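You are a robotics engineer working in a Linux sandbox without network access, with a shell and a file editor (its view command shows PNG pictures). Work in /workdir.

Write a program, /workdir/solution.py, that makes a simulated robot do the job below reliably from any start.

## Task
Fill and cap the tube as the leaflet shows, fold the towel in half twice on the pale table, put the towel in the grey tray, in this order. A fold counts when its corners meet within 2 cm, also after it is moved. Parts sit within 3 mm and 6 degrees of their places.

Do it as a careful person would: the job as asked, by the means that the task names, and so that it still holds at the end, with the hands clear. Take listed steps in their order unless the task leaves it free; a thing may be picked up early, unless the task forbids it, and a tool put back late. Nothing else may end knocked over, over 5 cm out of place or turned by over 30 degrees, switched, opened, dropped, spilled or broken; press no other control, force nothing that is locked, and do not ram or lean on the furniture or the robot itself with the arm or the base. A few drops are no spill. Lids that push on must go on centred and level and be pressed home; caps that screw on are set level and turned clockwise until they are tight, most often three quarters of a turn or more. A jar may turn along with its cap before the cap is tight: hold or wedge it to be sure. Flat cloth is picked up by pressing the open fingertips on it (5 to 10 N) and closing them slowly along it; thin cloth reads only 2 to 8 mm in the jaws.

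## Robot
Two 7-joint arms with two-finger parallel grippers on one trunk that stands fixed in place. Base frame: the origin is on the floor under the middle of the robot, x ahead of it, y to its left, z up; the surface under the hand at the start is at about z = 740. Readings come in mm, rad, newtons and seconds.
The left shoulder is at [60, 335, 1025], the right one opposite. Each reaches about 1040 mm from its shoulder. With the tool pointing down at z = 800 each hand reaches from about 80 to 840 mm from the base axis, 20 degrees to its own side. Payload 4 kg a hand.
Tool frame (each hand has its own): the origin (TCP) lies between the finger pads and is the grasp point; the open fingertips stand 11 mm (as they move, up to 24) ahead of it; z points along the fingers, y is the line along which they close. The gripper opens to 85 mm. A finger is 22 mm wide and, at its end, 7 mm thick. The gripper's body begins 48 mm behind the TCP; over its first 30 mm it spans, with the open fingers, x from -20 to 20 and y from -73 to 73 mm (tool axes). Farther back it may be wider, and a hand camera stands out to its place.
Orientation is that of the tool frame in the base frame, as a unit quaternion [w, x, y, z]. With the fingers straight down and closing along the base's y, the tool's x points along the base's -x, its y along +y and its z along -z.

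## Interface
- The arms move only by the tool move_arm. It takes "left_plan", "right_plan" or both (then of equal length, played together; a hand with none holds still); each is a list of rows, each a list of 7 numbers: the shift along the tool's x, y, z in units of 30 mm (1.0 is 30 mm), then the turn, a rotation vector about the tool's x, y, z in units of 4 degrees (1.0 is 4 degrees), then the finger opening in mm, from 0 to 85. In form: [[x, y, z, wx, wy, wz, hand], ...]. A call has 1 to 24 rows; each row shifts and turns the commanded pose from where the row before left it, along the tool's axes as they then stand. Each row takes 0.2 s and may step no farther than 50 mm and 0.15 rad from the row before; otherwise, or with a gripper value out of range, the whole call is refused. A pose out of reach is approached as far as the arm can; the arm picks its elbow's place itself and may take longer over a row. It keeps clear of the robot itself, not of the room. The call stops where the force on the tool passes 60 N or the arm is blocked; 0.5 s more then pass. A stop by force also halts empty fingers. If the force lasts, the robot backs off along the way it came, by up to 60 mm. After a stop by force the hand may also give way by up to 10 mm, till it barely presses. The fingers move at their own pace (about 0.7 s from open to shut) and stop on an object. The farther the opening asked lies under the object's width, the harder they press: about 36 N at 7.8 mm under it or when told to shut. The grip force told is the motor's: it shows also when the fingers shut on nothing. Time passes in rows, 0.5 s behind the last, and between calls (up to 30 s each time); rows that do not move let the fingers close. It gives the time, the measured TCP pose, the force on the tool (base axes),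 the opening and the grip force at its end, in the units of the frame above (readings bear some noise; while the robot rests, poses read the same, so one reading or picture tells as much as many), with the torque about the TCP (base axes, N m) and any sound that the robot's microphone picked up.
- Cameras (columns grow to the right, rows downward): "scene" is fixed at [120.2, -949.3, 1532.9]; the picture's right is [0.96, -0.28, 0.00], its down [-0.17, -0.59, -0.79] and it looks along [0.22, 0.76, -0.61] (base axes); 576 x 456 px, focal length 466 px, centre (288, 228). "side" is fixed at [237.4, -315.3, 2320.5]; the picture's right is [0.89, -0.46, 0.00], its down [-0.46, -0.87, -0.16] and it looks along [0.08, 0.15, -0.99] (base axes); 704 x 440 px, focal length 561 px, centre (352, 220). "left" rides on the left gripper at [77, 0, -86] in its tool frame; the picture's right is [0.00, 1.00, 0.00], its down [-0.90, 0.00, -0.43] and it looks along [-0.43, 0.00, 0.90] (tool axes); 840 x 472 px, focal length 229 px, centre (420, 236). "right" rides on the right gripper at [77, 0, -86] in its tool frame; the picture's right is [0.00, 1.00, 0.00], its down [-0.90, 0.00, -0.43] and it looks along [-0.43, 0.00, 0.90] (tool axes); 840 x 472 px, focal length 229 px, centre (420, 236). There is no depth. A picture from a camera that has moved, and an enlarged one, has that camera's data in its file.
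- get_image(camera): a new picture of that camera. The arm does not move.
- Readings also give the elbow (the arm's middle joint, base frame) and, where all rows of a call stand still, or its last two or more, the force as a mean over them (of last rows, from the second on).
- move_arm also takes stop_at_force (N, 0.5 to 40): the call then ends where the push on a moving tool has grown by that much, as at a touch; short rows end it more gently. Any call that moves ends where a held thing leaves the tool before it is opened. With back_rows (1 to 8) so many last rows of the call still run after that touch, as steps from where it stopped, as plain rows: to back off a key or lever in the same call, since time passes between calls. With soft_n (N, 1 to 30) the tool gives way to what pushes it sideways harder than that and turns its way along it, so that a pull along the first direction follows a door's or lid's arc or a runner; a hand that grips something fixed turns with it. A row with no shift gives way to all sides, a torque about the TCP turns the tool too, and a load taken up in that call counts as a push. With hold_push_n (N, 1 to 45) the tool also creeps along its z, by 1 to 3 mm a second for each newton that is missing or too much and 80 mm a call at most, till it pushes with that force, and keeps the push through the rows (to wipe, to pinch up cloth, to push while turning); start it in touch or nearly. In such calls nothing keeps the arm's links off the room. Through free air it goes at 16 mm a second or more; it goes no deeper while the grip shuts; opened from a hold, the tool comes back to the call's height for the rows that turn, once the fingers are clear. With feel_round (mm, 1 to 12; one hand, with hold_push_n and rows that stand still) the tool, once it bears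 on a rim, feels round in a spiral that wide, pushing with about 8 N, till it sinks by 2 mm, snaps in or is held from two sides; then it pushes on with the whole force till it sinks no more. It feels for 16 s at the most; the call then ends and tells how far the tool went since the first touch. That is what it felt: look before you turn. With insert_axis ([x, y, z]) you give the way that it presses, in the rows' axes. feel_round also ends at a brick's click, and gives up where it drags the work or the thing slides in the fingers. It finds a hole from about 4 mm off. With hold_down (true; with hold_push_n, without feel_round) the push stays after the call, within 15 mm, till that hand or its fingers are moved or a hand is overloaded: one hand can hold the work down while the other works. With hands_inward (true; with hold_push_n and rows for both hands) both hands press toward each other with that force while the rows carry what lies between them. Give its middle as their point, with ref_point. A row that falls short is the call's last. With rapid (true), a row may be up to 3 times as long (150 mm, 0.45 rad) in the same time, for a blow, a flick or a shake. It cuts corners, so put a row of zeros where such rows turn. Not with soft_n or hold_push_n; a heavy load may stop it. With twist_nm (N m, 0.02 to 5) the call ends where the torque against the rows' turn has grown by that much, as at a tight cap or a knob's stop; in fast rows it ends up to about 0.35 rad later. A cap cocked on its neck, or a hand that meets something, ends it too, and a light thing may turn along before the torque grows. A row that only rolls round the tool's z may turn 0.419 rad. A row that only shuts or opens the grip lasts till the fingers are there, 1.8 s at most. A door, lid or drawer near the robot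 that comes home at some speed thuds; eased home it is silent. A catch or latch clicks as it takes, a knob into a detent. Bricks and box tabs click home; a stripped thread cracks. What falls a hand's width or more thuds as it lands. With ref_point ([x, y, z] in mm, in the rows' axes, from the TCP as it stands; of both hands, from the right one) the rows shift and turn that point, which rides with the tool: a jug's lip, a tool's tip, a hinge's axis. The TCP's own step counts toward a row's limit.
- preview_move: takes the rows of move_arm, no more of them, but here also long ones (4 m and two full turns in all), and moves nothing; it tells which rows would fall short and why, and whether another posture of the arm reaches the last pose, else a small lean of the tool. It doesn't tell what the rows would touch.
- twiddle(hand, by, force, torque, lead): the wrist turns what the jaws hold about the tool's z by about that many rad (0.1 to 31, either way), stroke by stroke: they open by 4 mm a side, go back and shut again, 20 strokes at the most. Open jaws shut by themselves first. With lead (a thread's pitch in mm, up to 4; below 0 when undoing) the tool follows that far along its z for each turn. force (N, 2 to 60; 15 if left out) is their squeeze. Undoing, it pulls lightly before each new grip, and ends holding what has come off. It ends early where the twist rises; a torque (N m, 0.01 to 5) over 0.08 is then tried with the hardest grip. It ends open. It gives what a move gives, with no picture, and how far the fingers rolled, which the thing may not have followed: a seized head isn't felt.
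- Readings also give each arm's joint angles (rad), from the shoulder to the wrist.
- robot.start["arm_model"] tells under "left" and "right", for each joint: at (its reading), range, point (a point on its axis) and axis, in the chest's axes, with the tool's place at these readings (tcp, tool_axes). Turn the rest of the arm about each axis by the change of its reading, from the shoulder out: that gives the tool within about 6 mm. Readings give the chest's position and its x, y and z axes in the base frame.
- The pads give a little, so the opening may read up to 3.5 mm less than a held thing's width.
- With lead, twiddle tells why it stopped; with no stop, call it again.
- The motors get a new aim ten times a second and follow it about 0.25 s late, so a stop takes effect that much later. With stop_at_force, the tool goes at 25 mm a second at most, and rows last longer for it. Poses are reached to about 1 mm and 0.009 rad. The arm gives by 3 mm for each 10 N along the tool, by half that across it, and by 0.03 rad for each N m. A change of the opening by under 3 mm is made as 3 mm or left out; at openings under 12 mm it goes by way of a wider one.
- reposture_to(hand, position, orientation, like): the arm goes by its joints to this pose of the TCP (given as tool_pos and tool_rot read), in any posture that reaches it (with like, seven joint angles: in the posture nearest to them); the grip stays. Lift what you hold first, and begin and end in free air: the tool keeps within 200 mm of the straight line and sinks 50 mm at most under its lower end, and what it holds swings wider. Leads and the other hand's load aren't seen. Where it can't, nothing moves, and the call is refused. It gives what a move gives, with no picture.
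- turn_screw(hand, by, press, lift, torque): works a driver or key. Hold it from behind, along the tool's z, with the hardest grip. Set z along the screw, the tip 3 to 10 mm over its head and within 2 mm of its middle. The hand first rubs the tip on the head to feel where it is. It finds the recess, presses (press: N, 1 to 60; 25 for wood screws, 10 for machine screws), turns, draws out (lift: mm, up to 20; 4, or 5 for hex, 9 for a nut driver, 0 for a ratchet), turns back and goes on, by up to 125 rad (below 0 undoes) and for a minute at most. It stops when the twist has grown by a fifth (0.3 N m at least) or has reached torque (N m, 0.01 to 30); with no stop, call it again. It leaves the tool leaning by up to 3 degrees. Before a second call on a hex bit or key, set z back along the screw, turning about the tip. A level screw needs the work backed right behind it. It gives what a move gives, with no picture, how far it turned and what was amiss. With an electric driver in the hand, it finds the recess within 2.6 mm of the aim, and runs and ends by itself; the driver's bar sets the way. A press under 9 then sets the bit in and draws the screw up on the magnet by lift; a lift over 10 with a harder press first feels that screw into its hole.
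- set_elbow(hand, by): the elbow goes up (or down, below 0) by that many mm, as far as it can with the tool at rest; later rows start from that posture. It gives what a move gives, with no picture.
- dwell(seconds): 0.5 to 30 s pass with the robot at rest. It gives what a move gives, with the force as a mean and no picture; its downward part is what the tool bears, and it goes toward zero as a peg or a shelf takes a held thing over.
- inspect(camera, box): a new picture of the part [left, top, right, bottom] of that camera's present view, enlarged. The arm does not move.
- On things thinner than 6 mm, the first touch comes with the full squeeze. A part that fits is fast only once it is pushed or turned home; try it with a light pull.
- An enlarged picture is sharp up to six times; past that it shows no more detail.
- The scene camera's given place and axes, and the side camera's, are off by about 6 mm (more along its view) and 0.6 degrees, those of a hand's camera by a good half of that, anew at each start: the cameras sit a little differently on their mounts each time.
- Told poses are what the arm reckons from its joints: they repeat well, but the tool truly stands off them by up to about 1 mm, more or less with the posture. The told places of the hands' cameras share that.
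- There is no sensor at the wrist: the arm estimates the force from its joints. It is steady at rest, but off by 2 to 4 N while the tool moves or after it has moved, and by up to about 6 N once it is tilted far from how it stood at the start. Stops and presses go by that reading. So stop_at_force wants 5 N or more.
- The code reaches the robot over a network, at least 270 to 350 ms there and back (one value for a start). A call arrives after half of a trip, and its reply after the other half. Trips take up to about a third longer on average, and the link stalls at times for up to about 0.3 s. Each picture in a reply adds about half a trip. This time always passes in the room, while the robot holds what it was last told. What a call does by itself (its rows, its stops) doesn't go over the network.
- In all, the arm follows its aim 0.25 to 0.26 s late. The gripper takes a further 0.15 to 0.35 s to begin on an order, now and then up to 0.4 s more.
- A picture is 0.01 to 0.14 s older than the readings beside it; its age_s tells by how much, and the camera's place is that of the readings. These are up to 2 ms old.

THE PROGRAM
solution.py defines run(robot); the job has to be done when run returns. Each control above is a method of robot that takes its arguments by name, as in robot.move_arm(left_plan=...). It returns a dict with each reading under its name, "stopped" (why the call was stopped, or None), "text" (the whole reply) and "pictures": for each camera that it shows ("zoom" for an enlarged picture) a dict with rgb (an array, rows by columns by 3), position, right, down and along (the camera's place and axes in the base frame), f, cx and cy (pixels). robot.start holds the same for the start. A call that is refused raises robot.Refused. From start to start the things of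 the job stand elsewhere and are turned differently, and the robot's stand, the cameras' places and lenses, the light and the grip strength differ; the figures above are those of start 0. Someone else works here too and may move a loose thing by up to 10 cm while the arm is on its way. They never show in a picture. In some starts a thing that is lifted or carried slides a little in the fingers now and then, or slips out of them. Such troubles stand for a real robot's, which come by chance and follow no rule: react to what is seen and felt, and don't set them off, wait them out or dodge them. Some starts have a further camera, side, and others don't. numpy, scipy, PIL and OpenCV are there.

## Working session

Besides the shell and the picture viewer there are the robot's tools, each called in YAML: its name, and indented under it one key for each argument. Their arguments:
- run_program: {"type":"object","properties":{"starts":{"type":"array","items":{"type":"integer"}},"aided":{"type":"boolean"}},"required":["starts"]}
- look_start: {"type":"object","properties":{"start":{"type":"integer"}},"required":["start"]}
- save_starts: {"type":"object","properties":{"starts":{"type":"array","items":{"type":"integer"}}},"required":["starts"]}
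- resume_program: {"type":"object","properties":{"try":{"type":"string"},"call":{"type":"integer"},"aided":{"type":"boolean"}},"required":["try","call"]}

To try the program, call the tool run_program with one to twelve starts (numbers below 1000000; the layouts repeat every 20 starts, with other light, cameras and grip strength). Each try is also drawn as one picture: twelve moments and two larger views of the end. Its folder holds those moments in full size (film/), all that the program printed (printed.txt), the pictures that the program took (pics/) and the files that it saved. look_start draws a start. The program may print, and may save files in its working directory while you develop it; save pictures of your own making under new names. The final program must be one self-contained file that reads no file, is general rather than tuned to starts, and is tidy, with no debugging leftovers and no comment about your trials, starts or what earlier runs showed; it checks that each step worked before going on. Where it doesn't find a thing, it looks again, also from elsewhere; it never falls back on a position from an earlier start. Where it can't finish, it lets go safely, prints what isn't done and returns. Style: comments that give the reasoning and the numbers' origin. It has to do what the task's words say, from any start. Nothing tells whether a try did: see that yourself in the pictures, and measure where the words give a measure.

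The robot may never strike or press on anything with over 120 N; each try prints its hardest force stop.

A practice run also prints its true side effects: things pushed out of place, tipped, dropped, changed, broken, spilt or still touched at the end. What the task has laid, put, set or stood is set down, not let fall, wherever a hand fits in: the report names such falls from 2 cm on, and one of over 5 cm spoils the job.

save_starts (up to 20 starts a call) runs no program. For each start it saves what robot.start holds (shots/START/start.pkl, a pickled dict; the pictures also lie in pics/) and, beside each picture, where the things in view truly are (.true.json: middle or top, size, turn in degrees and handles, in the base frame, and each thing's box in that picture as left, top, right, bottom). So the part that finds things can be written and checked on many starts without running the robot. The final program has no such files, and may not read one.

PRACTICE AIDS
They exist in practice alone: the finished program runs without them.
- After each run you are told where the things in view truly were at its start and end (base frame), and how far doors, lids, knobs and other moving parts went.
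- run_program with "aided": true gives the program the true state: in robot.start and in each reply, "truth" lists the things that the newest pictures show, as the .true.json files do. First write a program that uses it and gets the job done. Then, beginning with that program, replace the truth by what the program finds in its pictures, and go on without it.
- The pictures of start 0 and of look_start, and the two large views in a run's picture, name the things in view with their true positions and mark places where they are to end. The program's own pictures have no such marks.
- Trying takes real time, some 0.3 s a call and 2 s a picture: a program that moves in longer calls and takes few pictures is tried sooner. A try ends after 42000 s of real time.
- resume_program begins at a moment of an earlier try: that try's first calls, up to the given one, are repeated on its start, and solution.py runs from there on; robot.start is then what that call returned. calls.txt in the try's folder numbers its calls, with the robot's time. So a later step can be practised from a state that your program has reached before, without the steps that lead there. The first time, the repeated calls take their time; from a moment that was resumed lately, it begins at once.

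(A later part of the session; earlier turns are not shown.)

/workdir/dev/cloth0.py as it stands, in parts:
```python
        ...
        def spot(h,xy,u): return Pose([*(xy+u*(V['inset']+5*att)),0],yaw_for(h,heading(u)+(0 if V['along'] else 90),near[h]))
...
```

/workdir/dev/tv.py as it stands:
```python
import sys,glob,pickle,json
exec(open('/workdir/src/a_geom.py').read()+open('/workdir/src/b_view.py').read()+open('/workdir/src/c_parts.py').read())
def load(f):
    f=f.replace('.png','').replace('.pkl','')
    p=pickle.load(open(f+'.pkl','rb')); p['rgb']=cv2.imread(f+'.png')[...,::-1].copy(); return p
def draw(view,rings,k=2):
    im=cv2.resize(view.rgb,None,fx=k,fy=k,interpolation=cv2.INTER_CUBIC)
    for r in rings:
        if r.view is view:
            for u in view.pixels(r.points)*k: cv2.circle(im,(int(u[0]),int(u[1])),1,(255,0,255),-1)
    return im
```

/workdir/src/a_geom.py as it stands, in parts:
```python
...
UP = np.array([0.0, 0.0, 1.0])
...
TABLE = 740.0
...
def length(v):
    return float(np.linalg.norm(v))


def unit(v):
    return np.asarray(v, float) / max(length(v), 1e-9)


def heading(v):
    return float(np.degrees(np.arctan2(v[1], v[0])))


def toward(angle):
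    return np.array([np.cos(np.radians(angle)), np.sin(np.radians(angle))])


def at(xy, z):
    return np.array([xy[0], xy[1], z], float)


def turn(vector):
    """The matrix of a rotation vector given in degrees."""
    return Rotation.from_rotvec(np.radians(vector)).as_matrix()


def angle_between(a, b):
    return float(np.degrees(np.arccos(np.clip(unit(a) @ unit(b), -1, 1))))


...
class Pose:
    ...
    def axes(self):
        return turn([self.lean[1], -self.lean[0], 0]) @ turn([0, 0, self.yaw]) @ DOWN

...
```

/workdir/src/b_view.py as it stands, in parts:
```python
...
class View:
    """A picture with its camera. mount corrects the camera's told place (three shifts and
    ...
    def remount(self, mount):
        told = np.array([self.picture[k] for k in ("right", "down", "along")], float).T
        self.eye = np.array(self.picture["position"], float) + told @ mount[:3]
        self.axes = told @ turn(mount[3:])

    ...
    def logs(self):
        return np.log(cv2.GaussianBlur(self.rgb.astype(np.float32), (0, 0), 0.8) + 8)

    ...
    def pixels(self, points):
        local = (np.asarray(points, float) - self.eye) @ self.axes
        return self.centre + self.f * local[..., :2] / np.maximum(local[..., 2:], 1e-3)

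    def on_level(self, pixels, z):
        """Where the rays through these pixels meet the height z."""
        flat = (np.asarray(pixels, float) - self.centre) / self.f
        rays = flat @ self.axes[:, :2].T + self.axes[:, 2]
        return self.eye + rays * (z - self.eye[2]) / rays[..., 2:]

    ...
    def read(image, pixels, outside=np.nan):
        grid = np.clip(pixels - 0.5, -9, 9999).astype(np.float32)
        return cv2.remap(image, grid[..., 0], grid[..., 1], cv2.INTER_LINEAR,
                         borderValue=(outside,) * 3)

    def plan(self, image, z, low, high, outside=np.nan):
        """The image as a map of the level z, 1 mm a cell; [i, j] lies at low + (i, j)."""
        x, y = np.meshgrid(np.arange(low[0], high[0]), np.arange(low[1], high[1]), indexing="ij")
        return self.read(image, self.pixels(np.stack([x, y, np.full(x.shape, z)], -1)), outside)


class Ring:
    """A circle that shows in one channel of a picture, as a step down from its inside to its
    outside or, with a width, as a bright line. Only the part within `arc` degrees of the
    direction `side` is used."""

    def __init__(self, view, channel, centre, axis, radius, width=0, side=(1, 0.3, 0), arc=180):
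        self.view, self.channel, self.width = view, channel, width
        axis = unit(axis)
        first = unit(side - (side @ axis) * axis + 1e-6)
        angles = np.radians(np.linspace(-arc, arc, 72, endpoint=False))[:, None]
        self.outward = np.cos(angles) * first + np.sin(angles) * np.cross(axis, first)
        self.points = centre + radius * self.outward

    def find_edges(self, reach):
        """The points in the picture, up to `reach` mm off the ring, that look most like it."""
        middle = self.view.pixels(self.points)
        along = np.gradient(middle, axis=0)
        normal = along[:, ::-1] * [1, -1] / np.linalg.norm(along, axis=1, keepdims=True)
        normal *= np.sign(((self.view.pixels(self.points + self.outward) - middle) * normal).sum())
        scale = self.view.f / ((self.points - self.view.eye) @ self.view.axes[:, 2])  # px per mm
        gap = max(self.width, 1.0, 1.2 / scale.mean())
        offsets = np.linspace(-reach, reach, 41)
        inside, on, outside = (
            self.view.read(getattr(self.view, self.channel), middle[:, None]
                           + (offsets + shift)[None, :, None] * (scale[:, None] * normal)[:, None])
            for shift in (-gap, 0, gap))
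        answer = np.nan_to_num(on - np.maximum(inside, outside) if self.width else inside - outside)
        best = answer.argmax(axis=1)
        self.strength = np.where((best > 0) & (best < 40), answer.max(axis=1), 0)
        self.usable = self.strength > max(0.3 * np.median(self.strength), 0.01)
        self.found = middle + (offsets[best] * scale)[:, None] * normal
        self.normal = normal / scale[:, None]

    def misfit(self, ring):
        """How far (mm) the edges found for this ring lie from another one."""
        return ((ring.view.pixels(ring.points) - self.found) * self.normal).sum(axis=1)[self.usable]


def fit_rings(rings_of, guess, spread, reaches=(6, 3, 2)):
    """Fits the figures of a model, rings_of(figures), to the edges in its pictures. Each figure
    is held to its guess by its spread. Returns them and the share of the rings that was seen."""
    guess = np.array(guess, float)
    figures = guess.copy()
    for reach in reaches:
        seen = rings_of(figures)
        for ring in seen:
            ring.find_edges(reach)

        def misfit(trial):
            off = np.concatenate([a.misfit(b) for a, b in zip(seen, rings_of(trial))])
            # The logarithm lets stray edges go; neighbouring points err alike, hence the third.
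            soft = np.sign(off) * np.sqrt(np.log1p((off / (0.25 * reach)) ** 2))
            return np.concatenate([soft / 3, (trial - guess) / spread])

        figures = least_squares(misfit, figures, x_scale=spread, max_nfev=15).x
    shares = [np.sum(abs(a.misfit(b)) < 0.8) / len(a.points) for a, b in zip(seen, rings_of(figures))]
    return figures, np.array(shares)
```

```bash
cd /workdir; python3 - <<'E'
s=open('src/b_view.py').read()
a=s.index('class Ring:'); b=s.index('def fit_rings')
s=s[:a]+'''class Ring:
    """A circle that shows in one channel of a picture as a step down from its inside to its
    outside. Only the part within `arc` degrees of the direction `side` is used."""

    def __init__(self, view, channel, centre, axis, radius, side=UP, arc=180):
        self.view, self.channel = view, channel
        axis = unit(axis)
        side = side if arc < 180 else np.array([1, 0.3, 0])
        first = unit(side - (side @ axis) * axis)
        angles = np.radians(np.linspace(-arc, arc, 72))[:, None]
        self.outward = np.cos(angles) * first + np.sin(angles) * np.cross(axis, first)
        self.points = centre + radius * self.outward

    def find_edges(self, reach):
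        """Finds the steepest step up to `reach` mm off each point of the ring."""
        middle = self.view.pixels(self.points)
        along = np.gradient(middle, axis=0)
        normal = along[:, ::-1] * [1, -1] / (np.linalg.norm(along, axis=1, keepdims=True) + 1e-9)
        normal *= np.sign(((self.view.pixels(self.points + self.outward) - middle) * normal).sum())
        scale = self.view.f / ((self.points - self.view.eye) @ self.view.axes[:, 2])  # px per mm
        gap = max(0.8, 1 / scale.mean())
        offsets = np.linspace(-reach, reach, 41)
        inside, outside = (
            self.view.read(getattr(self.view, self.channel), middle[:, None]
                           + (offsets + shift)[None, :, None] * (scale[:, None] * normal)[:, None])
            for shift in (-gap, gap))
        steps = ndimage.uniform_filter1d(np.nan_to_num(inside - outside), 3, axis=0)
        best = steps.argmax(axis=1)
        strength = np.where((best > 0) & (best < 40), steps.max(axis=1), 0)
        self.usable = strength > max(0.2 * np.median(strength), 0.01)
        self.found = middle + (offsets[best] * scale)[:, None] * normal
        self.normal = normal / scale[:, None]

    def misfit(self, ring):
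        """How far (mm) the edges found for this ring lie from another one."""
        return ((ring.view.pixels(ring.points) - self.found) * self.normal).sum(axis=1)[self.usable]


def ring_votes(plan, radius, faint):
    """At each cell of a map, the share of a ring around it on which the map falls outward.
    Slopes above `faint` (per mm) all count alike, so a whole weak ring beats a crisp arc."""
    gx, gy = np.nan_to_num(np.gradient(cv2.GaussianBlur(plan, (0, 0), 1.5)))
    size = np.maximum(np.hypot(gx, gy), faint)
    x, y = np.mgrid[-50:51, -50:51]
    r = np.maximum(np.hypot(x, y), 1)
    band = abs(r - radius) < 1.5
    return -sum(cv2.filter2D(g / size, -1, (band * d / r / band.sum()).astype(np.float32))
                for g, d in ((gx, x), (gy, y)))


'''+s[b:]
open('src/b_view.py','w').write(s)
E
cat > src/c_parts.py <<'E'

# ---------------------------------------------------------------- tube, shuttles and cap

BOARD = TABLE + 8  # the top of the board that the parts stand on
PARTS_LOW, PARTS_HIGH = np.array([150, -80]), np.array([720, 520])  # where parts are looked for


class Part:
    """A round thing, given by the middle of its foot and its axis. Parts that stand half off
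    the board lean by up to 15 degrees. Sizes were measured in enlarged pictures."""

    def __init__(self, foot, axis=UP):
        self.foot, self.axis, self.seen = np.array(foot, float), unit(axis), 0.0

    @property
    def top(self):
        return self.foot + self.HEIGHT * self.axis

    @property
    def tilt(self):
        return angle_between(self.axis, UP)

    def fitted(self, views, height_spread=4.0, tilt_spread=8.0):
        """This part, shifted and tilted till its rings lie on the edges in the views."""
        def part(figures):
            return type(self)(self.foot + figures[:3], turn([*figures[3:], 0]) @ self.axis)

        from_above = [angle_between(view.eye - self.top, self.axis) < 8 for view in views]
        figures, shares = fit_rings(
            lambda f: [ring for view, whole in zip(views, from_above)
                       for ring in part(f).rings(view, 180 if whole else 100)],
            np.zeros(5), [10, 10, height_spread, tilt_spread, tilt_spread])
        result = part(figures)
        result.shares = shares.reshape(len(views), -1).mean(axis=0)
        result.seen = result.shares.min()
        return result


class Shuttle(Part):
    HEIGHT, RADIUS, CORK = 72.3, 31.5, 12.7  # the top is the middle of the cork's dome

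    def rings(self, view, arc):
        return [Ring(view, "yellow", self.foot, self.axis, self.RADIUS, view.eye - self.foot, arc),
                Ring(view, "blue", self.top, view.eye - self.top, self.CORK, self.axis, arc)]


class Tube(Part):
    HEIGHT, RADIUS = 179.0, 37.5

    def rings(self, view, arc):
        return [Ring(view, "blue", self.top, self.axis, self.RADIUS),
                Ring(view, "blue", self.foot + 2 * self.axis, self.axis, self.RADIUS, view.eye - self.foot, arc)]


def votes(view, channel, z, radius, faint):
    return ring_votes(view.plan(getattr(view, channel), z, PARTS_LOW, PARTS_HIGH), radius, faint)


def best_near(response, spot, radius):
    """The highest cell of a map of the parts' area within radius of a spot."""
    x, y = np.ogrid[PARTS_LOW[0]:PARTS_HIGH[0], PARTS_LOW[1]:PARTS_HIGH[1]]
    near = np.where(np.hypot(x - spot[0], y - spot[1]) <= radius, response, -np.inf)
    return PARTS_LOW + np.unravel_index(near.argmax(), near.shape)


def find_shuttles(view):
    """Yellow discs at the height of the board, each with a cork above it."""
    skirts = votes(view, "yellow", BOARD, Shuttle.RADIUS, 0.08)
    corks = votes(view, "blue", BOARD + Shuttle.HEIGHT, Shuttle.CORK, 0.03)
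    found = []
    for cell in np.argwhere((skirts == ndimage.maximum_filter(skirts, 61)) & (skirts > 0.4)):
        foot = at(PARTS_LOW + cell, BOARD)
        found.append(Shuttle(foot, at(best_near(corks, foot, 22) - foot[:2], Shuttle.HEIGHT)))
    return found


def find_tube(views):
    """Clear plastic greys the wood behind it, most at the rim and at the floor."""
    rims = sum(votes(view, "blue", BOARD + Tube.HEIGHT - 2, Tube.RADIUS, 0.012) for view in views)
    feet = sum(votes(view, "blue", BOARD + 2, Tube.RADIUS, 0.02) for view in views)
    both=rims + ndimage.maximum_filter(feet, 81) / 2
    rim = best_near(both, PARTS_LOW, np.inf)
    foot = best_near(feet, rim, 45)
    tube = Tube(at(foot, BOARD), at(rim - foot, Tube.HEIGHT)); tube.score=both.max()/len(views)
    both[tuple(slice(max(0,c-30),c+30) for c in rim-PARTS_LOW)]=0; tube.second=both.max()/len(views)
    return tube


def camera_mount(views):
    """How the hand's camera truly sits: the correction that makes views taken with the wrist
    turned different ways agree on where the shuttles' skirts and corks are."""
    sightings = [(view, part) for view in views
                 for part in (s.fitted([view], 0.1) for s in find_shuttles(view)) if part.seen > 0.6]
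    feet = np.array([part.foot for _, part in sightings]).reshape(-1, 3)
    same = np.linalg.norm(feet[:, None] - feet, axis=2) < 30
    marks = [(view, view.pixels([part.foot, part.top]), np.array([[part.foot[2]], [part.top[2]]]))
             for view, part in sightings]
    spread = np.array([3, 3, 3, 0.4, 0.4, 0.4])  # the stated error of a hand's camera

    def misfit(mount):
        for view in views:
            view.remount(mount)
        spots = np.array([view.on_level(pixels, z)[:, :2].ravel() for view, pixels, z in marks])
        return np.concatenate([(spots - same @ spots / same.sum(axis=1)[:, None]).ravel() / 0.7, mount / spread])

    r=least_squares(misfit, np.zeros(6), loss="soft_l1")
    print(len(marks),'res',(r.fun[:-6].std()*.7).round(2),'before',(misfit(np.zeros(6))[:-6].std()*.7).round(2),r.x.round(2))
    misfit(r.x)
    return r.x
E
cat > dev/q1.py <<'E'
exec(open('/workdir/dev/tv.py').read())
import time
o=[]
for s in (0,1,2,4,14,16):
    fs=sorted(glob.glob(f'/workdir/runs/009_start{s}/0*_survey_left.png')+glob.glob(f'/workdir/runs/009_start{s}/0*_rim_left.png'))
    V=[View(load(f)) for f in fs]; camera_mount(V)
    for f,v in zip(fs,V):
        T=v.picture['truth']; t0=time.time()
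        S=[x.fitted([v],0.3) for x in find_shuttles(v)]; t=find_tube([v]); sc=t.score,t.second; t=t.fitted([v],.3)
        def err(p,name):
            c=p.foot+p.axis*(42.5 if name!='clear tube' else 89.5)
            q=min([x for x in T if x['name']==name],key=lambda x:length(np.array(x['centre'])-c))
            return '%s t%.0f/%d %s'%((c-q['centre'])[:2].round(1),p.tilt,q['tilt'],p.shares.round(1))
        print(s,f[-15:-9],'T %.2f %.2f'%sc,err(t,'clear tube'),'|',*[err(x,'practice shuttle') for x in S])
E
python3 dev/q1.py
```

```text
22 res 0.42 before 0.91 [-0.05 -1.76  3.   -0.07  0.29  0.07]
0 survey T 1.00 0.74 [-0.2 -0.6] t1/0 [0.8 0.7] | [-1.  1.] t1/0 [0.9 0.8] [-0.6  0.9] t1/0 [0.8 0.8] [-1.7 -0.9] t2/0 [0.7 0.5] [ 0.9 -0.2] t1/0 [0.7 0.8]
0 survey T 1.03 0.74 [ 0.3 -0.6] t1/0 [0.8 0.6] | [-0.4  0.6] t1/0 [0.9 1. ] [-0.1  0.9] t1/0 [0.8 1. ] [-1.5 -0.3] t1/0 [0.9 0.5] [ 1.8 -0.3] t1/0 [0.7 1. ]
0 survey T 1.17 0.66 [-2.9  0.1] t2/0 [0.8 0.5] | [-0.5  0.8] t2/0 [0.7 0.9] [-1.1  0.4] t2/0 [0.8 1. ] [-1.3 -0.3] t1/0 [0.8 0.8] [-0.  -0.6] t2/0 [0.7 1. ]
0 08_rim T 1.18 0.70 [-0.  -0.4] t0/0 [0.9 0.5] | [-0.4  1. ] t3/0 [0.8 0.8] [-0.5  0.8] t1/0 [0.6 0.8] [-1.2 -0.2] t0/0 [0.8 1. ] [ 0.2 -0.7] t1/0 [0.8 0.8]
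0 09_rim T 1.16 0.62 [-0.1 -0.5] t0/0 [0.9 0.5] | [0.  0.9] t2/0 [0.9 0.8] [-0.3  0.7] t1/0 [0.9 0.9] [-0.6 -0.2] t0/0 [0.9 1. ] [ 0.4 -0.7] t1/0 [1.  0.9]
0 11_rim T 1.09 0.64 [-0.1 -0.5] t0/0 [0.9 0.5] | [-0.7  0.3] t1/0 [0.8 0.9] [-0.7 -0.8] t1/0 [0.9 0.9] [ 0.6 -0.4] t1/0 [0.8 1. ]
11 res 0.26 before 1.49 [ 1.19 -0.8  -1.28  0.32 -0.11 -0.02]
1 survey T 0.75 0.75 [-17.2  31.3] t16/12 [0.2 0.5] | [-1.5 -1.4] t1/0 [0.7 0.9] [-2.2 -2.3] t2/0 [0.8 0.5] [-1.1 -0.1] t1/0 [1.  0.7] [-1.5 -2.6] t12/12 [0.5 0.7]
1 survey T 0.80 0.76 [-19.1  23. ] t14/12 [0.2 0.6] | [-1.6 -1. ] t1/0 [0.6 0.9] [-1.3 -2.8] t1/0 [0.8 0.4] [-1.8 -0.8] t0/0 [0.7 0.6] [-0.6 -2.3] t10/12 [0.6 0.8]
1 survey T 1.12 0.83 [-2.3  0.7] t13/12 [0.6 0.6] | [-2.6 -4.8] t8/0 [0.5 0.5] [-1.2 -0.5] t1/0 [0.7 0.8] [-1.8 -0.8] t1/0 [0.6 0.8] [ 0.3 -2.5] t9/12 [0.5 0.8]
1 08_rim T 1.26 0.81 [-1.1  0.8] t13/12 [0.9 0.3] | [-1.3 -0.2] t2/0 [1.  0.8] [-1.3 -0.5] t1/0 [0.8 0.9] [ 0.  -3.7] t12/12 [0.5 0.8]
1 09_rim T 1.29 0.66 [-1.7 -0.6] t12/12 [1.  0.5] | [-1.  -0.6] t1/0 [1. 1.] [ 0.1 -4.4] t9/0 [0.9 0.2] [-5.8 -7.3] t7/12 [0.6 0. ]
1 11_rim T 0.96 0.75 [-2.3 -0.2] t13/12 [0.9 0.7] | [5.2 7.5] t14/0 [0.3 0.1] [-1.2 -0.7] t1/0 [0.9 0.9] [-1.8 -0.6] t0/0 [0.9 1. ] [-0.5 -2.2] t10/12 [0.5 0.8]
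14 res 0.48 before 1.86 [-2.07  0.9   2.84  0.02 -0.31 -0.12]
2 survey T 0.84 0.74 [-184.5  -28.4] t14/0 [0.3 0.7] | [-0.9  1.8] t1/0 [0.8 0.9] [-0.1  1.1] t1/0 [0.8 0.7] [-0.5  0.8] t2/0 [0.5 0.9] [1.1 0.6] t0/0 [0.5 0.8]
2 survey T 0.81 0.70 [ 1.3 -1.1] t1/0 [0.7 0.5] | [-1.   1.4] t1/0 [0.7 0.9] [-0.5  0.9] t0/0 [0.9 0.6] [-0.2  0.4] t2/0 [0.6 0.9] [0.9 0.1] t0/0 [0.5 0.9]
2 survey T 0.88 0.71 [-1.9  1.6] t2/0 [0.7 0.4] | [-1.2  1.2] t1/0 [0.6 0.8] [-0.5  1. ] t0/0 [0.8 1. ] [-0.6  1.2] t2/0 [0.7 0.8] [0.9 0.4] t1/0 [0.6 0.7]
2 08_rim T 1.14 0.70 [0.1 1. ] t1/0 [0.9 0.5] | [-0.9  2.1] t1/0 [0.4 0.7] [-0.6  1.4] t1/0 [0.8 1. ] [ 1.2 -0.4] t5/0 [0.7 0.3] [0.4 0.1] t0/0 [0.8 0.9]
2 09_rim T 1.13 0.61 [1.4 0.2] t0/0 [0.9 0.5] | [-0.2  1.2] t1/0 [0.8 0.9] [-0.2  1.2] t0/0 [0.9 1. ] [ 2.1 -2. ] t5/0 [0.8 0.3] [0.6 0.3] t0/0 [1. 1.]
2 11_rim T 1.00 0.63 [ 1.3 -1.1] t1/0 [0.8 0.5] | [-0.6  0.9] t1/0 [0.9 1. ] [-0.5  1. ] t1/0 [0.7 0.8] [0.8 0.6] t1/0 [0.5 1. ]
21 res 0.49 before 1.65 [-2.   -0.11  4.88 -0.05 -0.19  0.09]
4 survey T 0.85 0.74 [-167.5    4.1] t16/0 [0.2 0.2] | [0.4 0.3] t11/12 [0.7 0.9] [1.3 0.7] t1/0 [0.9 0.8] [-0.3  1.2] t10/11 [0.7 0.9] [1.7 0.7] t1/0 [0.8 0.7]
4 survey T 0.80 0.73 [ 1.2 -0.1] t1/0 [0.9 0.4] | [0.6 0.5] t11/12 [0.7 0.7] [0.8 1. ] t1/0 [0.8 1. ] [-0.1  1. ] t10/11 [0.6 0.8] [1.4 0.5] t1/0 [0.7 0.9]
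4 survey T 1.08 0.70 [-2.7  0.8] t2/0 [0.9 0.4] | [1.2 0.1] t11/12 [0.7 0.8] [0.4 1.1] t1/0 [0.9 0.9] [0.2 1. ] t9/11 [0.7 0.9] [0.8 1.1] t2/0 [0.6 1. ]
4 08_rim T 1.12 0.71 [1.5 0.8] t1/0 [0.9 0.4] | [ 1.7 -0.2] t12/12 [0.7 0.8] [0.5 1.1] t1/0 [0.8 0.6] [0.2 1.4] t11/11 [0.7 1. ] [0.4 0.6] t1/0 [0.6 0.9]
4 09_rim T 1.10 0.67 [0.7 0.7] t0/0 [0.9 0.5] | [ 3.  -0.9] t10/12 [0.8 0.3] [0.8 1.2] t1/0 [1.  0.7] [0.6 1. ] t10/11 [0.6 1. ] [0.6 0.7] t0/0 [0.9 1. ]
4 11_rim T 1.06 0.72 [0.6 0.9] t0/0 [0.9 0.7] | [0.6 1. ] t1/0 [0.9 1. ] [0.4 1. ] t10/11 [0.6 0.9] [0.7 1. ] t1/0 [0.8 1. ]
16 res 0.4 before 1.35 [ 0.93  1.24  5.37  0.08  0.   -0.12]
14 survey T 0.78 0.75 [-176.3   80.1] t11/12 [0.2 0.5] | [-0.4  0.3] t0/0 [0.8 0.9] [-0.2  0.4] t1/0 [0.8 0.9] [-0.9 -0.2] t1/0 [0.8 0.4] [-0.3 -0. ] t3/0 [0.7 0.7]
14 survey T 0.77 0.72 [-14.5  19.6] t10/12 [0.2 0.7] | [-0.9 -0.1] t1/0 [0.9 1. ] [-0.3  0. ] t1/0 [0.7 1. ] [-0.3  0.9] t0/0 [0.7 0.7] [-0.6  0.7] t0/0 [0.8 1. ]
14 survey T 1.09 0.90 [-0.9  2.2] t12/12 [0.7 0.7] | [ 0.  -0.1] t2/0 [0.8 0.6] [-0.4  0.5] t2/0 [0.7 0.8] [0.1 1.2] t1/0 [0.7 0.9] [0.  0.7] t1/0 [0.6 1. ]
14 08_rim T 1.33 0.81 [-0.6  1.7] t12/12 [0.9 0.5] | [-0.9 -2.4] t5/0 [0.4 0.3] [-0.8  0.5] t1/0 [0.8 0.9] [-0.   1.5] t1/0 [0.9 0.9] [-0.   1.8] t3/0 [0.6 1. ]
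14 09_rim T 1.33 0.74 [-0.4  1.2] t12/12 [1.  0.6] | [-0.1  0.8] t1/0 [0.7 0.2] [-0.5  2.8] t3/0 [0.8 0. ] [0.  1.1] t0/0 [1. 1.] [-0.6  1.2] t2/0 [0.8 0. ]
14 11_rim T 0.98 0.76 [-1.1  1.7] t12/12 [0.8 0.9] | [5.5 0.4] t11/0 [0.4 0. ] [-0.5  0.4] t1/0 [0.9 0.9] [-0.3  0.9] t0/0 [0.9 0.9] [-0.3  0.5] t1/0 [0.6 1. ]
19 res 0.56 before 2.09 [ 0.59 -7.6   9.49 -0.28 -0.04  0.12]
16 survey T 0.80 0.75 [21.9 -2.1] t14/0 [0.2 0.6] | [2.2 0.3] t1/0 [0.7 1. ] [ 2. -1.] t1/0 [0.7 0.9] [ 2.  -1.1] t11/12 [0.6 1. ] [ 2.  -2.2] t4/0 [0.5 0.7]
16 survey T 0.84 0.70 [ 2.4 -2. ] t1/0 [0.5 0.5] | [1.4 1.1] t2/0 [0.7 0.8] [ 1.9 -0.7] t1/0 [0.7 0.4] [ 2.6 -1.2] t9/12 [0.4 0.8] [ 2.7 -0.7] t2/0 [0.9 0.9]
16 survey T 1.18 0.74 [0.4 0.7] t1/0 [0.8 0.4] | [1.5 1. ] t2/0 [0.8 0.9] [ 2.9 -0.7] t3/0 [0.7 0.4] [ 1.8 -1.9] t10/12 [0.6 0.7] [ 2.7 -1. ] t1/0 [0.6 1. ]
16 08_rim T 1.28 0.80 [ 1.6 -0.6] t0/0 [0.9 0.5] | [1.6 0.8] t1/0 [0.7 0.9] [1.2 0.2] t0/0 [0.9 1. ] [ 1.9 -2.1] t10/12 [0.7 0.8] [ 2.1 -1.2] t0/0 [0.9 0.8]
16 09_rim T 1.28 0.63 [ 1.6 -0.6] t0/0 [1.  0.5] | [1.8 0.9] t2/0 [0.9 0.8] [1.6 0.1] t0/0 [1. 1.] [ 3.8 -5.7] t4/12 [0.6 0.1] [ 2.2 -0.7] t1/0 [1. 1.]
16 11_rim T 1.01 0.61 [ 1.  -0.5] t0/0 [0.8 0.5] | [ 1.2 -0.1] t0/0 [0.9 0.4] [ 1.4 -2.1] t10/12 [0.7 0.9] [ 2.5 -0.2] t2/0 [0.7 1. ]
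```

```bash
cd /workdir; python3 - <<'E'
import pickle,numpy as np
for s in (2,):
    L=pickle.load(open(f'runs/009_start{s}/log.pkl','rb')); last=None
    for i,(n,kw,r) in enumerate(L,1):
        t=[(t['centre'],t['tilt'],t['yaw'],t['size'],t['foot_top_z']) for t in r.get('truth',[]) if t['name']=='pull cap']
        if i>77 and n=='move_arm': print(s,i,r['left_tool_pos'],r['left_grip_width'],r['left_gripper_force'],t)
E
python3 - <<'E'
exec(open('/workdir/dev/tv.py').read())
o=[]
for f in sorted(glob.glob('/workdir/runs/009_start[02]/*_cap*_left.png')): o.append(cv2.resize(load(f)['rgb'][100:400,270:570],None,fx=2,fy=2,interpolation=cv2.INTER_CUBIC))
cv2.imwrite('/workdir/view/a.png',np.vstack([np.hstack(o[:3]),np.hstack(o[3:])])[...,::-1])
E
```

```text
2 79 [293.3, 115.5, 999.9] 40.8 0.1 [([293.0, 115.0, 759.0], 8, -92.0, [82.0, 82.0, 27.0], [740.0, 779.0])]
2 80 [291.3, 114.1, 859.2] 40.8 0.0 [([293.0, 115.0, 759.0], 8, -92.0, [82.0, 82.0, 27.0], [740.0, 779.0])]
2 82 [294.4, 115.0, 789.5] 40.8 0.0 [([293.0, 115.0, 759.0], 8, -92.0, [82.0, 82.0, 27.0], [740.0, 779.0])]
2 83 [294.4, 115.2, 789.4] 10.0 40.8 [([294.0, 115.0, 759.0], 8, -92.0, [82.0, 82.0, 27.0], [740.0, 779.0])]
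2 84 [292.3, 116.2, 1000.7] 10.0 41.2 [([292.0, 116.0, 971.0], 8, -92.0, [82.0, 82.0, 27.0], [951.0, 990.0])]
2 86 [493.1, 158.9, 984.6] 10.0 40.6 [([493.0, 158.0, 948.0], 8, -92.0, [82.0, 82.0, 27.0], [929.0, 967.0])]
2 88 [492.9, 159.0, 970.4] 0.0 27.3 [([494.0, 157.0, 933.0], 0, -93.0, [82.0, 82.0, 27.0], [919.0, 946.0])]
2 89 [493.9, 158.2, 969.5] 0.0 31.4 [([495.0, 157.0, 932.0], 0, -93.0, [82.0, 82.0, 27.0], [919.0, 946.0])]
2 90 [494.3, 158.2, 968.4] 0.0 31.4 [([496.0, 157.0, 931.0], 0, -93.0, [82.0, 82.0, 27.0], [918.0, 945.0])]
2 91 [495.0, 157.0, 968.2] 0.0 31.3 [([496.0, 156.0, 931.0], 0, -93.0, [82.0, 82.0, 27.0], [917.0, 945.0])]
2 92 [496.1, 157.9, 970.2] 40.0 0.2 [([477.0, 157.0, 934.0], 6, -93.0, [82.0, 82.0, 27.0], [917.0, 952.0])]
2 93 [491.1, 159.9, 983.8] 40.0 0.1 [([505.0, 155.0, 933.0], 3, -93.0, [82.0, 82.0, 27.0], [917.0, 949.0])]
```

View /workdir/view/a.png

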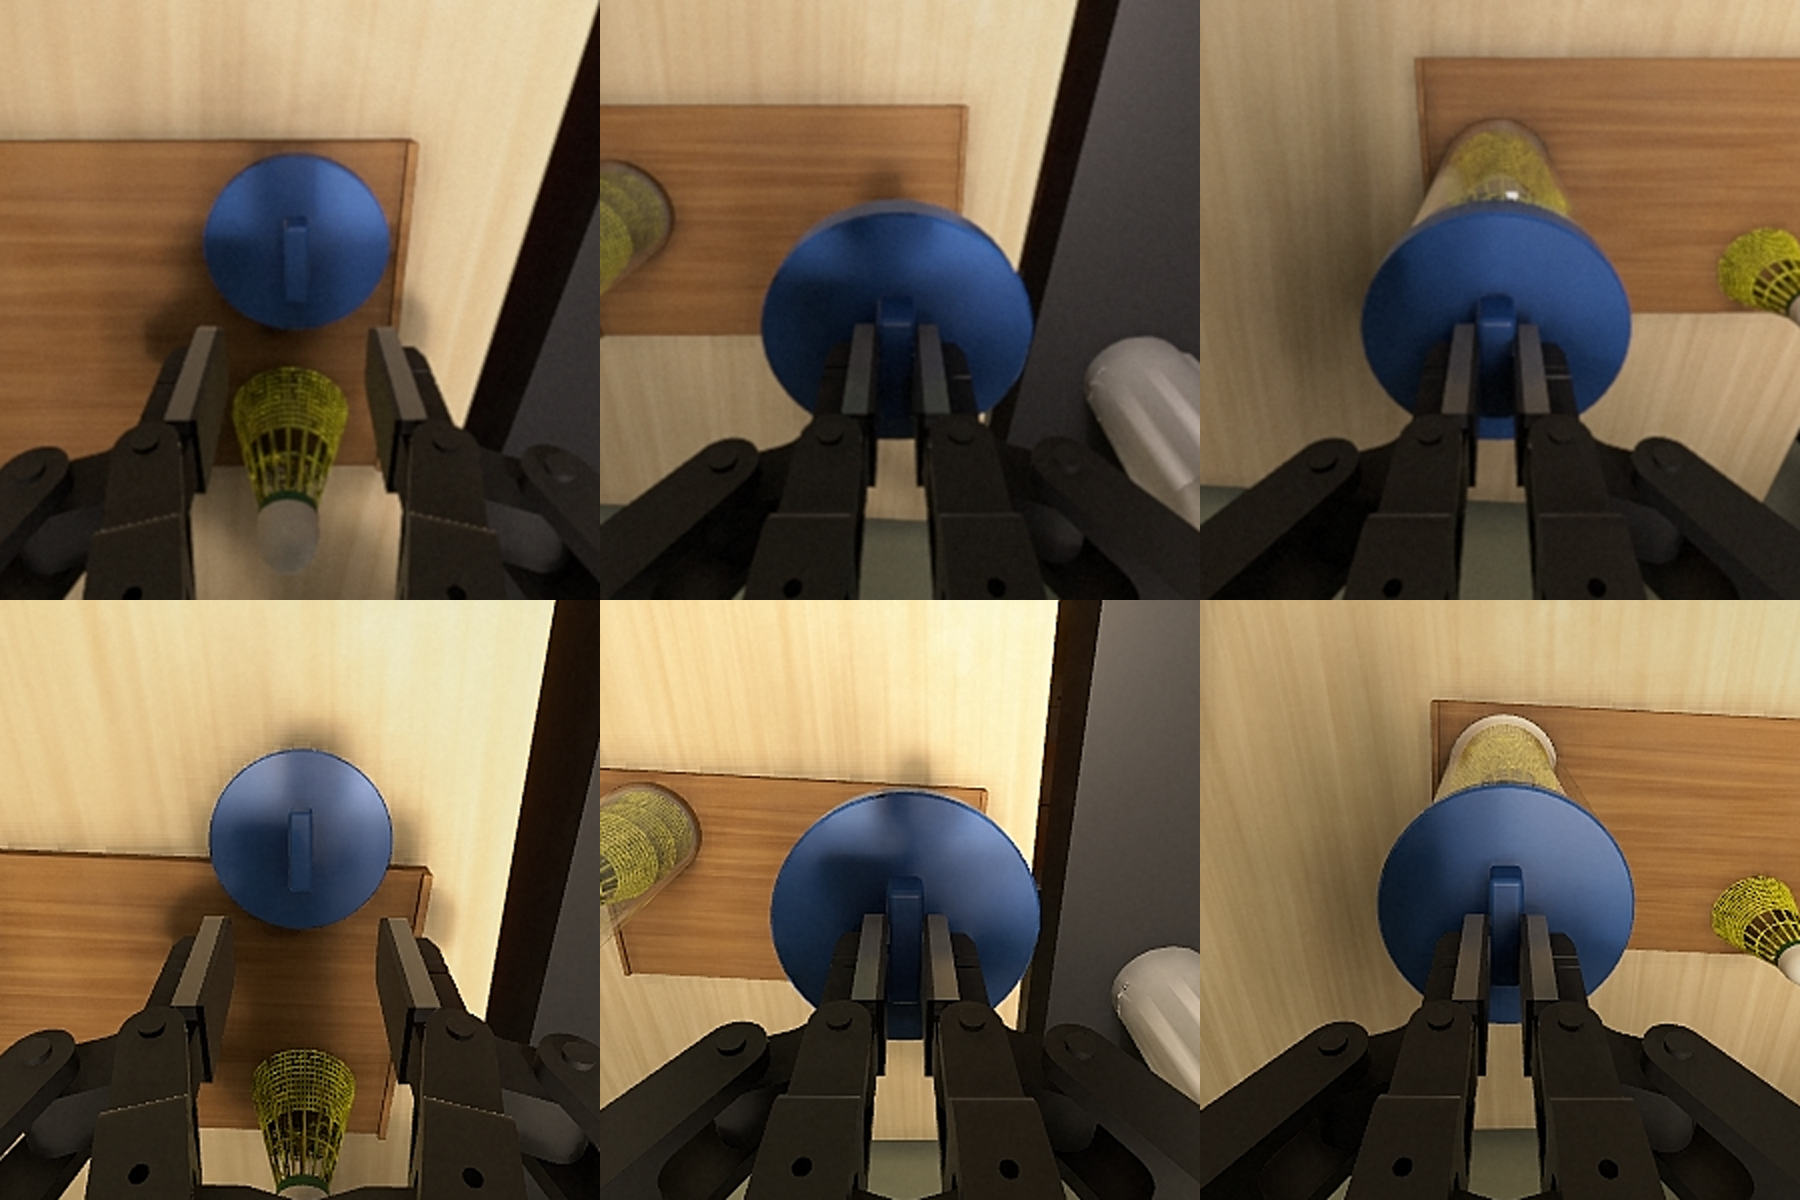

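```bash
cd /workdir
python3 - <<'E'
s=open('src/c_parts.py').read()
a=s.index('def votes(')
s=s[:a]+'''class Cap(Part):
    HEIGHT, RADIUS, BAR, BAR_TOP, DEPTH = 15.0, 41.0, 10.0, 27.0, 9.0  # DEPTH: how far it goes on

    def rings(self, view, arc):
        side = view.eye - self.foot
        off_axis = length(np.cross(side, self.axis))
        # The outline is the upper edge, but for the stretch where the camera sees the side.
        wall = np.degrees(np.arccos(self.RADIUS / max(off_axis, self.RADIUS + 0.1)))
        return [Ring(view, "blue", self.top, self.axis, self.RADIUS, -side, 180 - wall),
                Ring(view, "blue", self.foot if wall > 10 else self.top, self.axis, self.RADIUS, side, max(wall, 10))]

    def bar_heading(self, view):
        """The way that the handle runs: most of the shading near the middle changes across it."""
        low = np.round(self.top[:2]) - 22
        patch = view.plan(view.logs[..., 2], self.top[2] + 8, low, low + 45)
        gx, gy = np.nan_to_num(np.gradient(cv2.GaussianBlur(patch, (0, 0), 0.8)))
        middle = np.hypot(*np.ogrid[-22:23, -22:23]) < 14
        return np.degrees(np.angle(((gx + 1j * gy)[middle] ** 2).sum())) / 2 + 90


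'''+s[a:]
a=s.index('def find_tube('); 
s=s[:a]+'''def find_cap(view):
    """The large blue disc at the height of the board, or None."""
    disc = votes(view, "blue", BOARD + Cap.HEIGHT, Cap.RADIUS, 0.1)
    is_blue = view.plan(view.blue - np.median(view.blue), BOARD + Cap.HEIGHT, PARTS_LOW, PARTS_HIGH, 0) > 0.4
    disc[ndimage.uniform_filter(is_blue.astype(float), 45) < 0.8] = 0
    return Cap(at(best_near(disc, PARTS_LOW, np.inf), BOARD)) if disc.max() > 0.35 else None


def find_tube(views):
    """Clear plastic greys the wood behind it, most at the rim and at the floor."""
    rims = sum(votes(view, "blue", BOARD + Tube.HEIGHT - 2, Tube.RADIUS, 0.012) for view in views)
    feet = sum(votes(view, "blue", BOARD + 2, Tube.RADIUS, 0.02) for view in views)
    rim = best_near(rims + ndimage.maximum_filter(feet, 81) / 2, PARTS_LOW, np.inf)
    foot = best_near(feet, rim, 45)
    return Tube(at(foot, BOARD), at(rim - foot, Tube.HEIGHT))


def camera_mount(views):
    """How the hand's camera truly sits: the correction that makes views taken with the wrist
    turned different ways agree on where the shuttles' skirts and corks are."""
    sightings = [(view, part) for view in views
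                 for part in (s.fitted([view], 0.1) for s in find_shuttles(view)) if part.seen > 0.6]
    if not sightings:
        return np.zeros(6)
    feet = np.array([part.foot for _, part in sightings])
    same = np.linalg.norm(feet[:, None] - feet, axis=2) < 30
    marks = [(view, view.pixels([part.foot, part.top]), np.array([[part.foot[2]], [part.top[2]]]))
             for view, part in sightings]
    spread = np.array([3, 3, 5, 0.4, 0.4, 0.4])  # the stated error of a hand's camera

    def misfit(mount):
        for view in views:
            view.remount(mount)
        spots = np.array([view.on_level(pixels, z)[:, :2].ravel() for view, pixels, z in marks])
        means = same @ spots / same.sum(axis=1)[:, None]
        return np.concatenate([(spots - means).ravel() / 0.7, mount / spread])

    mount = least_squares(misfit, np.zeros(6), loss="soft_l1").x
    misfit(mount)
    return mount


class Box:
    """A rectangle on the table, its first side the long one."""

    def __init__(self, points):
        centre, size, angle = cv2.minAreaRect(np.float32(points))
        along = toward(angle if size[0] > size[1] else angle + 90)
        along = along if along[0] > 0 else -along
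        self.centre, self.half = np.array(centre), np.array([max(size), min(size)]) / 2
        self.axes = np.array([along, [-along[1], along[0]]])

    @property
    def corners(self):
        return self.centre + self.half * [[1, 1], [1, -1], [-1, -1], [-1, 1]] @ self.axes

    def distance(self, points):
        """From the outline; below 0 inside."""
        out = abs((np.asarray(points)[..., :2] - self.centre) @ self.axes.T) - self.half
        return np.linalg.norm(np.maximum(out, 0), axis=-1) + np.minimum(out.max(axis=-1), 0)


def patches(mask, low):
    """The cells of each connected patch of a map, the largest patch first."""
    labels, count = ndimage.label(mask)
    sizes = np.bincount(labels.ravel())[1:]
    return [np.argwhere(labels == i + 1) + low for i in np.argsort(-sizes)[:6]]


def find_board(view):
    """Wood that is browner than the pale table, in a patch of about 310 by 190 mm, or None."""
    red, green, blue = np.moveaxis(view.plan(view.logs, BOARD, PARTS_LOW, PARTS_HIGH), -1, 0)
    warmth = red - green - np.nanmedian(red - green)
    brown = (warmth > 0.09) & (warmth < 0.45) & (green - blue > 0.15)
    brown = ndimage.binary_closing(ndimage.binary_opening(brown, iterations=2), iterations=3)
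    boxes = (Box(cells) for cells in patches(brown, PARTS_LOW))
    return next((box for box in boxes if abs(box.half - [155, 95]).max() < 15), None)

'''
open('src/c_parts.py','w').write(s)
E
cat > dev/q2.py <<'E'
exec(open('/workdir/dev/tv.py').read())
for s in range(20):
    v=View(pickle.load(open(f'/workdir/shots/{s}/start.pkl','rb'))['pictures']['left']); T=json.load(open(f'/workdir/shots/{s}/pics/000_left.true.json'))['things']
    g=lambda n:[t for t in T if t['name']==n][0]
    B=find_board(v); C=find_cap(v); S=find_shuttles(v)
    o=[s,len(S)]
    o+=['B',(B.centre-g('shuttle board')['centre'][:2]).round(),B.half.round(),round(heading(B.axes[0])-90-g('shuttle board')['yaw'])] if B else ['noB']
    if C:
        C=C.fitted([v]); o+=['C',(C.foot[:2]-g('pull cap')['centre'][:2]).round(),round(C.tilt),g('pull cap')['tilt'],C.shares.round(1),round((C.bar_heading(v)-g('pull cap')['yaw']+90)%180-90)]
    print(*o)
for f in sorted(glob.glob('/workdir/runs/009_start*/*_survey_left.png')+glob.glob('/workdir/runs/009_start*/*_cap_left.png')):
    v=View(load(f)); T=v.picture['truth']; B=find_board(v); C=find_cap(v); o=[f[-30:]]
    o+=['B',(B.centre-g('shuttle board')['centre'][:2]).round(),B.half.round(),round(heading(B.axes[0])-90-g('shuttle board')['yaw'])] if B else ['noB']
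    if C:
        C=C.fitted([v]); o+=['C',(C.foot[:2]-g('pull cap')['centre'][:2]).round(),round(C.tilt),g('pull cap')['tilt'],C.shares.round(1),round((C.bar_heading(v)-g('pull cap')['yaw']+90)%180-90)]
    print(*o)
E
python3 dev/q2.py
```

```text
0 4 B [ 0. -2.] [156.  95.] 0 C [-0. -1.] 0 0 [0.9 1. ] 1
1 4 B [ 3. -2.] [155.  95.] 0 C [ 3. -1.] 4 0 [1. 1.] 0
2 4 B [-2.  7.] [157.  96.] 0 C [-1.  9.] 7 8 [0.5 0.6] 8
3 4 B [-0. -1.] [157.  95.] 0 C [-0. -3.] 0 0 [1. 1.] 0
4 4 B [-1.  4.] [158.  95.] 0 C [-3.  5.] 2 0 [1. 1.] -1
5 4 B [-0. -0.] [156.  95.] -1 C [-0.  1.] 2 0 [0.9 1. ] -2
6 4 B [2. 4.] [157.  95.] 0 C [1. 4.] 0 0 [1. 1.] 0
7 4 B [7. 0.] [157.  95.] 0 C [4. 3.] 6 9 [0.8 0.8] -2
8 4 B [-1. -2.] [156.  95.] 0 C [-1. -1.] 1 0 [0.9 1. ] -1
9 4 B [3. 4.] [156.  95.] 0 C [2. 4.] 2 0 [0.9 1. ] -1
10 4 B [-7. -0.] [155.  95.] 0 C [-6.  0.] 1 0 [0.9 1. ] 0
11 4 B [0. 3.] [157.  95.] 0 C [-1.  2.] 2 0 [0.8 1. ] 1
12 4 B [ 5. -3.] [155.  94.] 0 C [ 4. -1.] 1 0 [1. 1.] 1
13 4 B [0. 1.] [156.  95.] 0 C [-0. -1.] 1 0 [1. 1.] 0
14 4 B [-2. -0.] [157.  95.] 0 C [-4. -1.] 4 0 [1.  0.9] -1
15 4 B [10. -3.] [156.  94.] 0 C [ 9. -2.] 1 0 [0.9 1. ] 1
16 4 B [6. 1.] [160.  96.] 0 C [ 3. -1.] 0 0 [0.9 1. ] -2
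17 4 B [ 4. -2.] [156.  95.] 1 C [ 3. -2.] 1 0 [0.9 0.9] 2
18 4 B [-2.  3.] [157.  95.] 0 C [-2.  3.] 0 0 [0.6 1. ] 2
19 4 B [-2.  3.] [157.  95.] 0 C [-3.  4.] 2 0 [1.  0.9] 0
009_start0/002_survey_left.png B [-0. -1.] [157.  95.] 0 C [-1. -0.] 4 0 [1. 1.] 0
009_start0/004_survey_left.png B [2. 0.] [157.  96.] 0 C [2. 1.] 7 0 [0.9 0.9] 0
009_start0/006_survey_left.png B [ 2. -1.] [157.  95.] 0 C [-1.  1.] 7 0 [0.7 1. ] 0
ns/009_start0/083_cap_left.png B [6. 0.] [160.  98.] 0 C [2. 1.] 7 0 [0.9 1. ] 6
009_start1/002_survey_left.png B [ 3. -2.] [156.  94.] 0 C [ 3. -0.] 4 0 [1. 1.] 0
009_start1/004_survey_left.png B [-1.  1.] [155.  94.] 0 C [-1.  3.] 6 0 [0.8 1. ] 0
009_start1/006_survey_left.png B [-1.  1.] [156.  94.] 0 C [-2.  3.] 7 0 [0.7 0.9] 0
09_start14/002_survey_left.png B [-2. -0.] [157.  95.] 0 C [-4. -0.] 3 0 [0.9 1. ] -1
09_start14/004_survey_left.png B [ 1. -2.] [157.  96.] 0 C [-1. -2.] 6 0 [0.8 0.9] 0
09_start14/006_survey_left.png B [ 1. -2.] [158.  96.] 0 C [-2. -1.] 7 0 [0.8 1. ] 0
09_start16/002_survey_left.png B [ 4. -0.] [160.  97.] 0 C [ 2. -0.] 0 0 [0.9 0.9] 0
09_start16/004_survey_left.png B [1. 2.] [160.  97.] 0 C [1. 2.] 7 0 [0.9 0.9] -1
09_start16/006_survey_left.png B [0. 3.] [161.  97.] 0 C [-1.  2.] 8 0 [0.8 0.9] 0
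s/009_start16/083_cap_left.png B [12.  6.] [167. 102.] 0 C [3. 2.] 3 0 [0.9 1. ] -2
009_start2/002_survey_left.png B [-2.  6.] [157.  95.] 0 C [-2.  8.] 13 8 [0.4 0.5] 6
009_start2/004_survey_left.png B [-5. -1.] [157.  96.] 0 C [-5.  0.] 12 8 [0.6 0.6] 5
009_start2/006_survey_left.png B [-6. -1.] [158.  97.] 0 C [-7.  1.] 13 8 [0.8 0.7] 6
ns/009_start2/081_cap_left.png noB C [-2.  0.] 6 8 [1. 1.] 5
009_start4/002_survey_left.png B [-1.  4.] [159.  95.] 0 C [-3.  4.] 4 0 [1. 1.] -1
009_start4/004_survey_left.png B [-4. -2.] [158.  95.] 0 C [-4. -1.] 4 0 [0.9 0.9] -2
009_start4/006_survey_left.png B [-4. -2.] [158.  96.] 0 C [-6. -1.] 5 0 [0.8 0.9] -1
ns/009_start4/080_cap_left.png B [2. 1.] [160. 103.] 0 C [-2.  3.] 7 0 [0.9 1. ] -11
```

```bash
cd /workdir; cat > dev/q3.py <<'E'
exec(open('/workdir/dev/tv.py').read())
for s in (0,1,4,14,16):
    d=f'/workdir/runs/009_start{s}/'
    V=[View(load(f)) for f in sorted(glob.glob(d+'0*_survey_left.png')+glob.glob(d+'0*_rim_left.png'))]; m=camera_mount(V)
    W=[v for v in V[:5]+[View(load(f),m) for f in glob.glob(d+'*_cap_left.png')] if find_cap(v)]
    c0=find_cap(W[0]).fitted(W,.1,.1)
    def rings(f):
        c=Cap(c0.foot+[f[0],f[1],0]); c.HEIGHT=f[2]; c.RADIUS=f[3]
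        return [r for v in W for r in c.rings(v,0)]
    print(s,'cap',len(W),fit_rings(rings,[0,0,15,41],[5,5,5,5])[0].round(2),end=' ')
    for s0 in find_shuttles(V[1])[:2]:
        s0=s0.fitted(V[:3],.1)
        def rings(f):
            c=Shuttle(s0.foot+[f[0],f[1],0],turn([f[5],f[6],0])@s0.axis); c.HEIGHT=f[2]; c.RADIUS=f[3]; c.CORK=f[4]
            return [r for v in V[:5] for r in c.rings(v,100)]
        print('sh',fit_rings(rings,[0,0,72,31.5,12.7,0,0],[5]*7)[0].round(2)[2:5],end=' ')
    t0=find_tube(V[2:]).fitted(V[2:],.1)
    def rings(f):
        c=Tube(t0.foot+[f[0],f[1],0],t0.axis); c.HEIGHT=f[2]; c.RADIUS=f[3]
        return [c.rings(v,100)[0] for v in V[2:]]
    print('tube',fit_rings(rings,[0,0,179,37.5],[5]*4)[0].round(2)[2:])
E
python3 dev/q3.py
```

```text
0 cap 6 [ 0.06 -0.18  8.67 40.94] sh [69.96 30.89 12.47] sh [72.73 30.98 12.3 ] tube [178.2   37.32]
1 cap 5 [-0.39 -0.22  8.33 41.07] sh [73.43 31.05 12.21] sh [71.8  30.9  13.81] tube [179.13  37.46]
4 cap 6 [ 0.84 -0.45 10.65 40.47] sh [72.2  31.06 11.8 ] sh [73.74 31.12 12.18] tube [178.67  37.56]
14 cap 5 [ 0.2  -0.17  8.11 40.85] sh [72.38 31.19 12.67] sh [72.6  30.74 12.28] tube [177.87  37.33]
16 cap 6 [ 0.43 -0.1   7.79 40.92] sh [72.67 30.73 12.11] sh [70.49 30.84 13.54] tube [175.7   37.91]
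```

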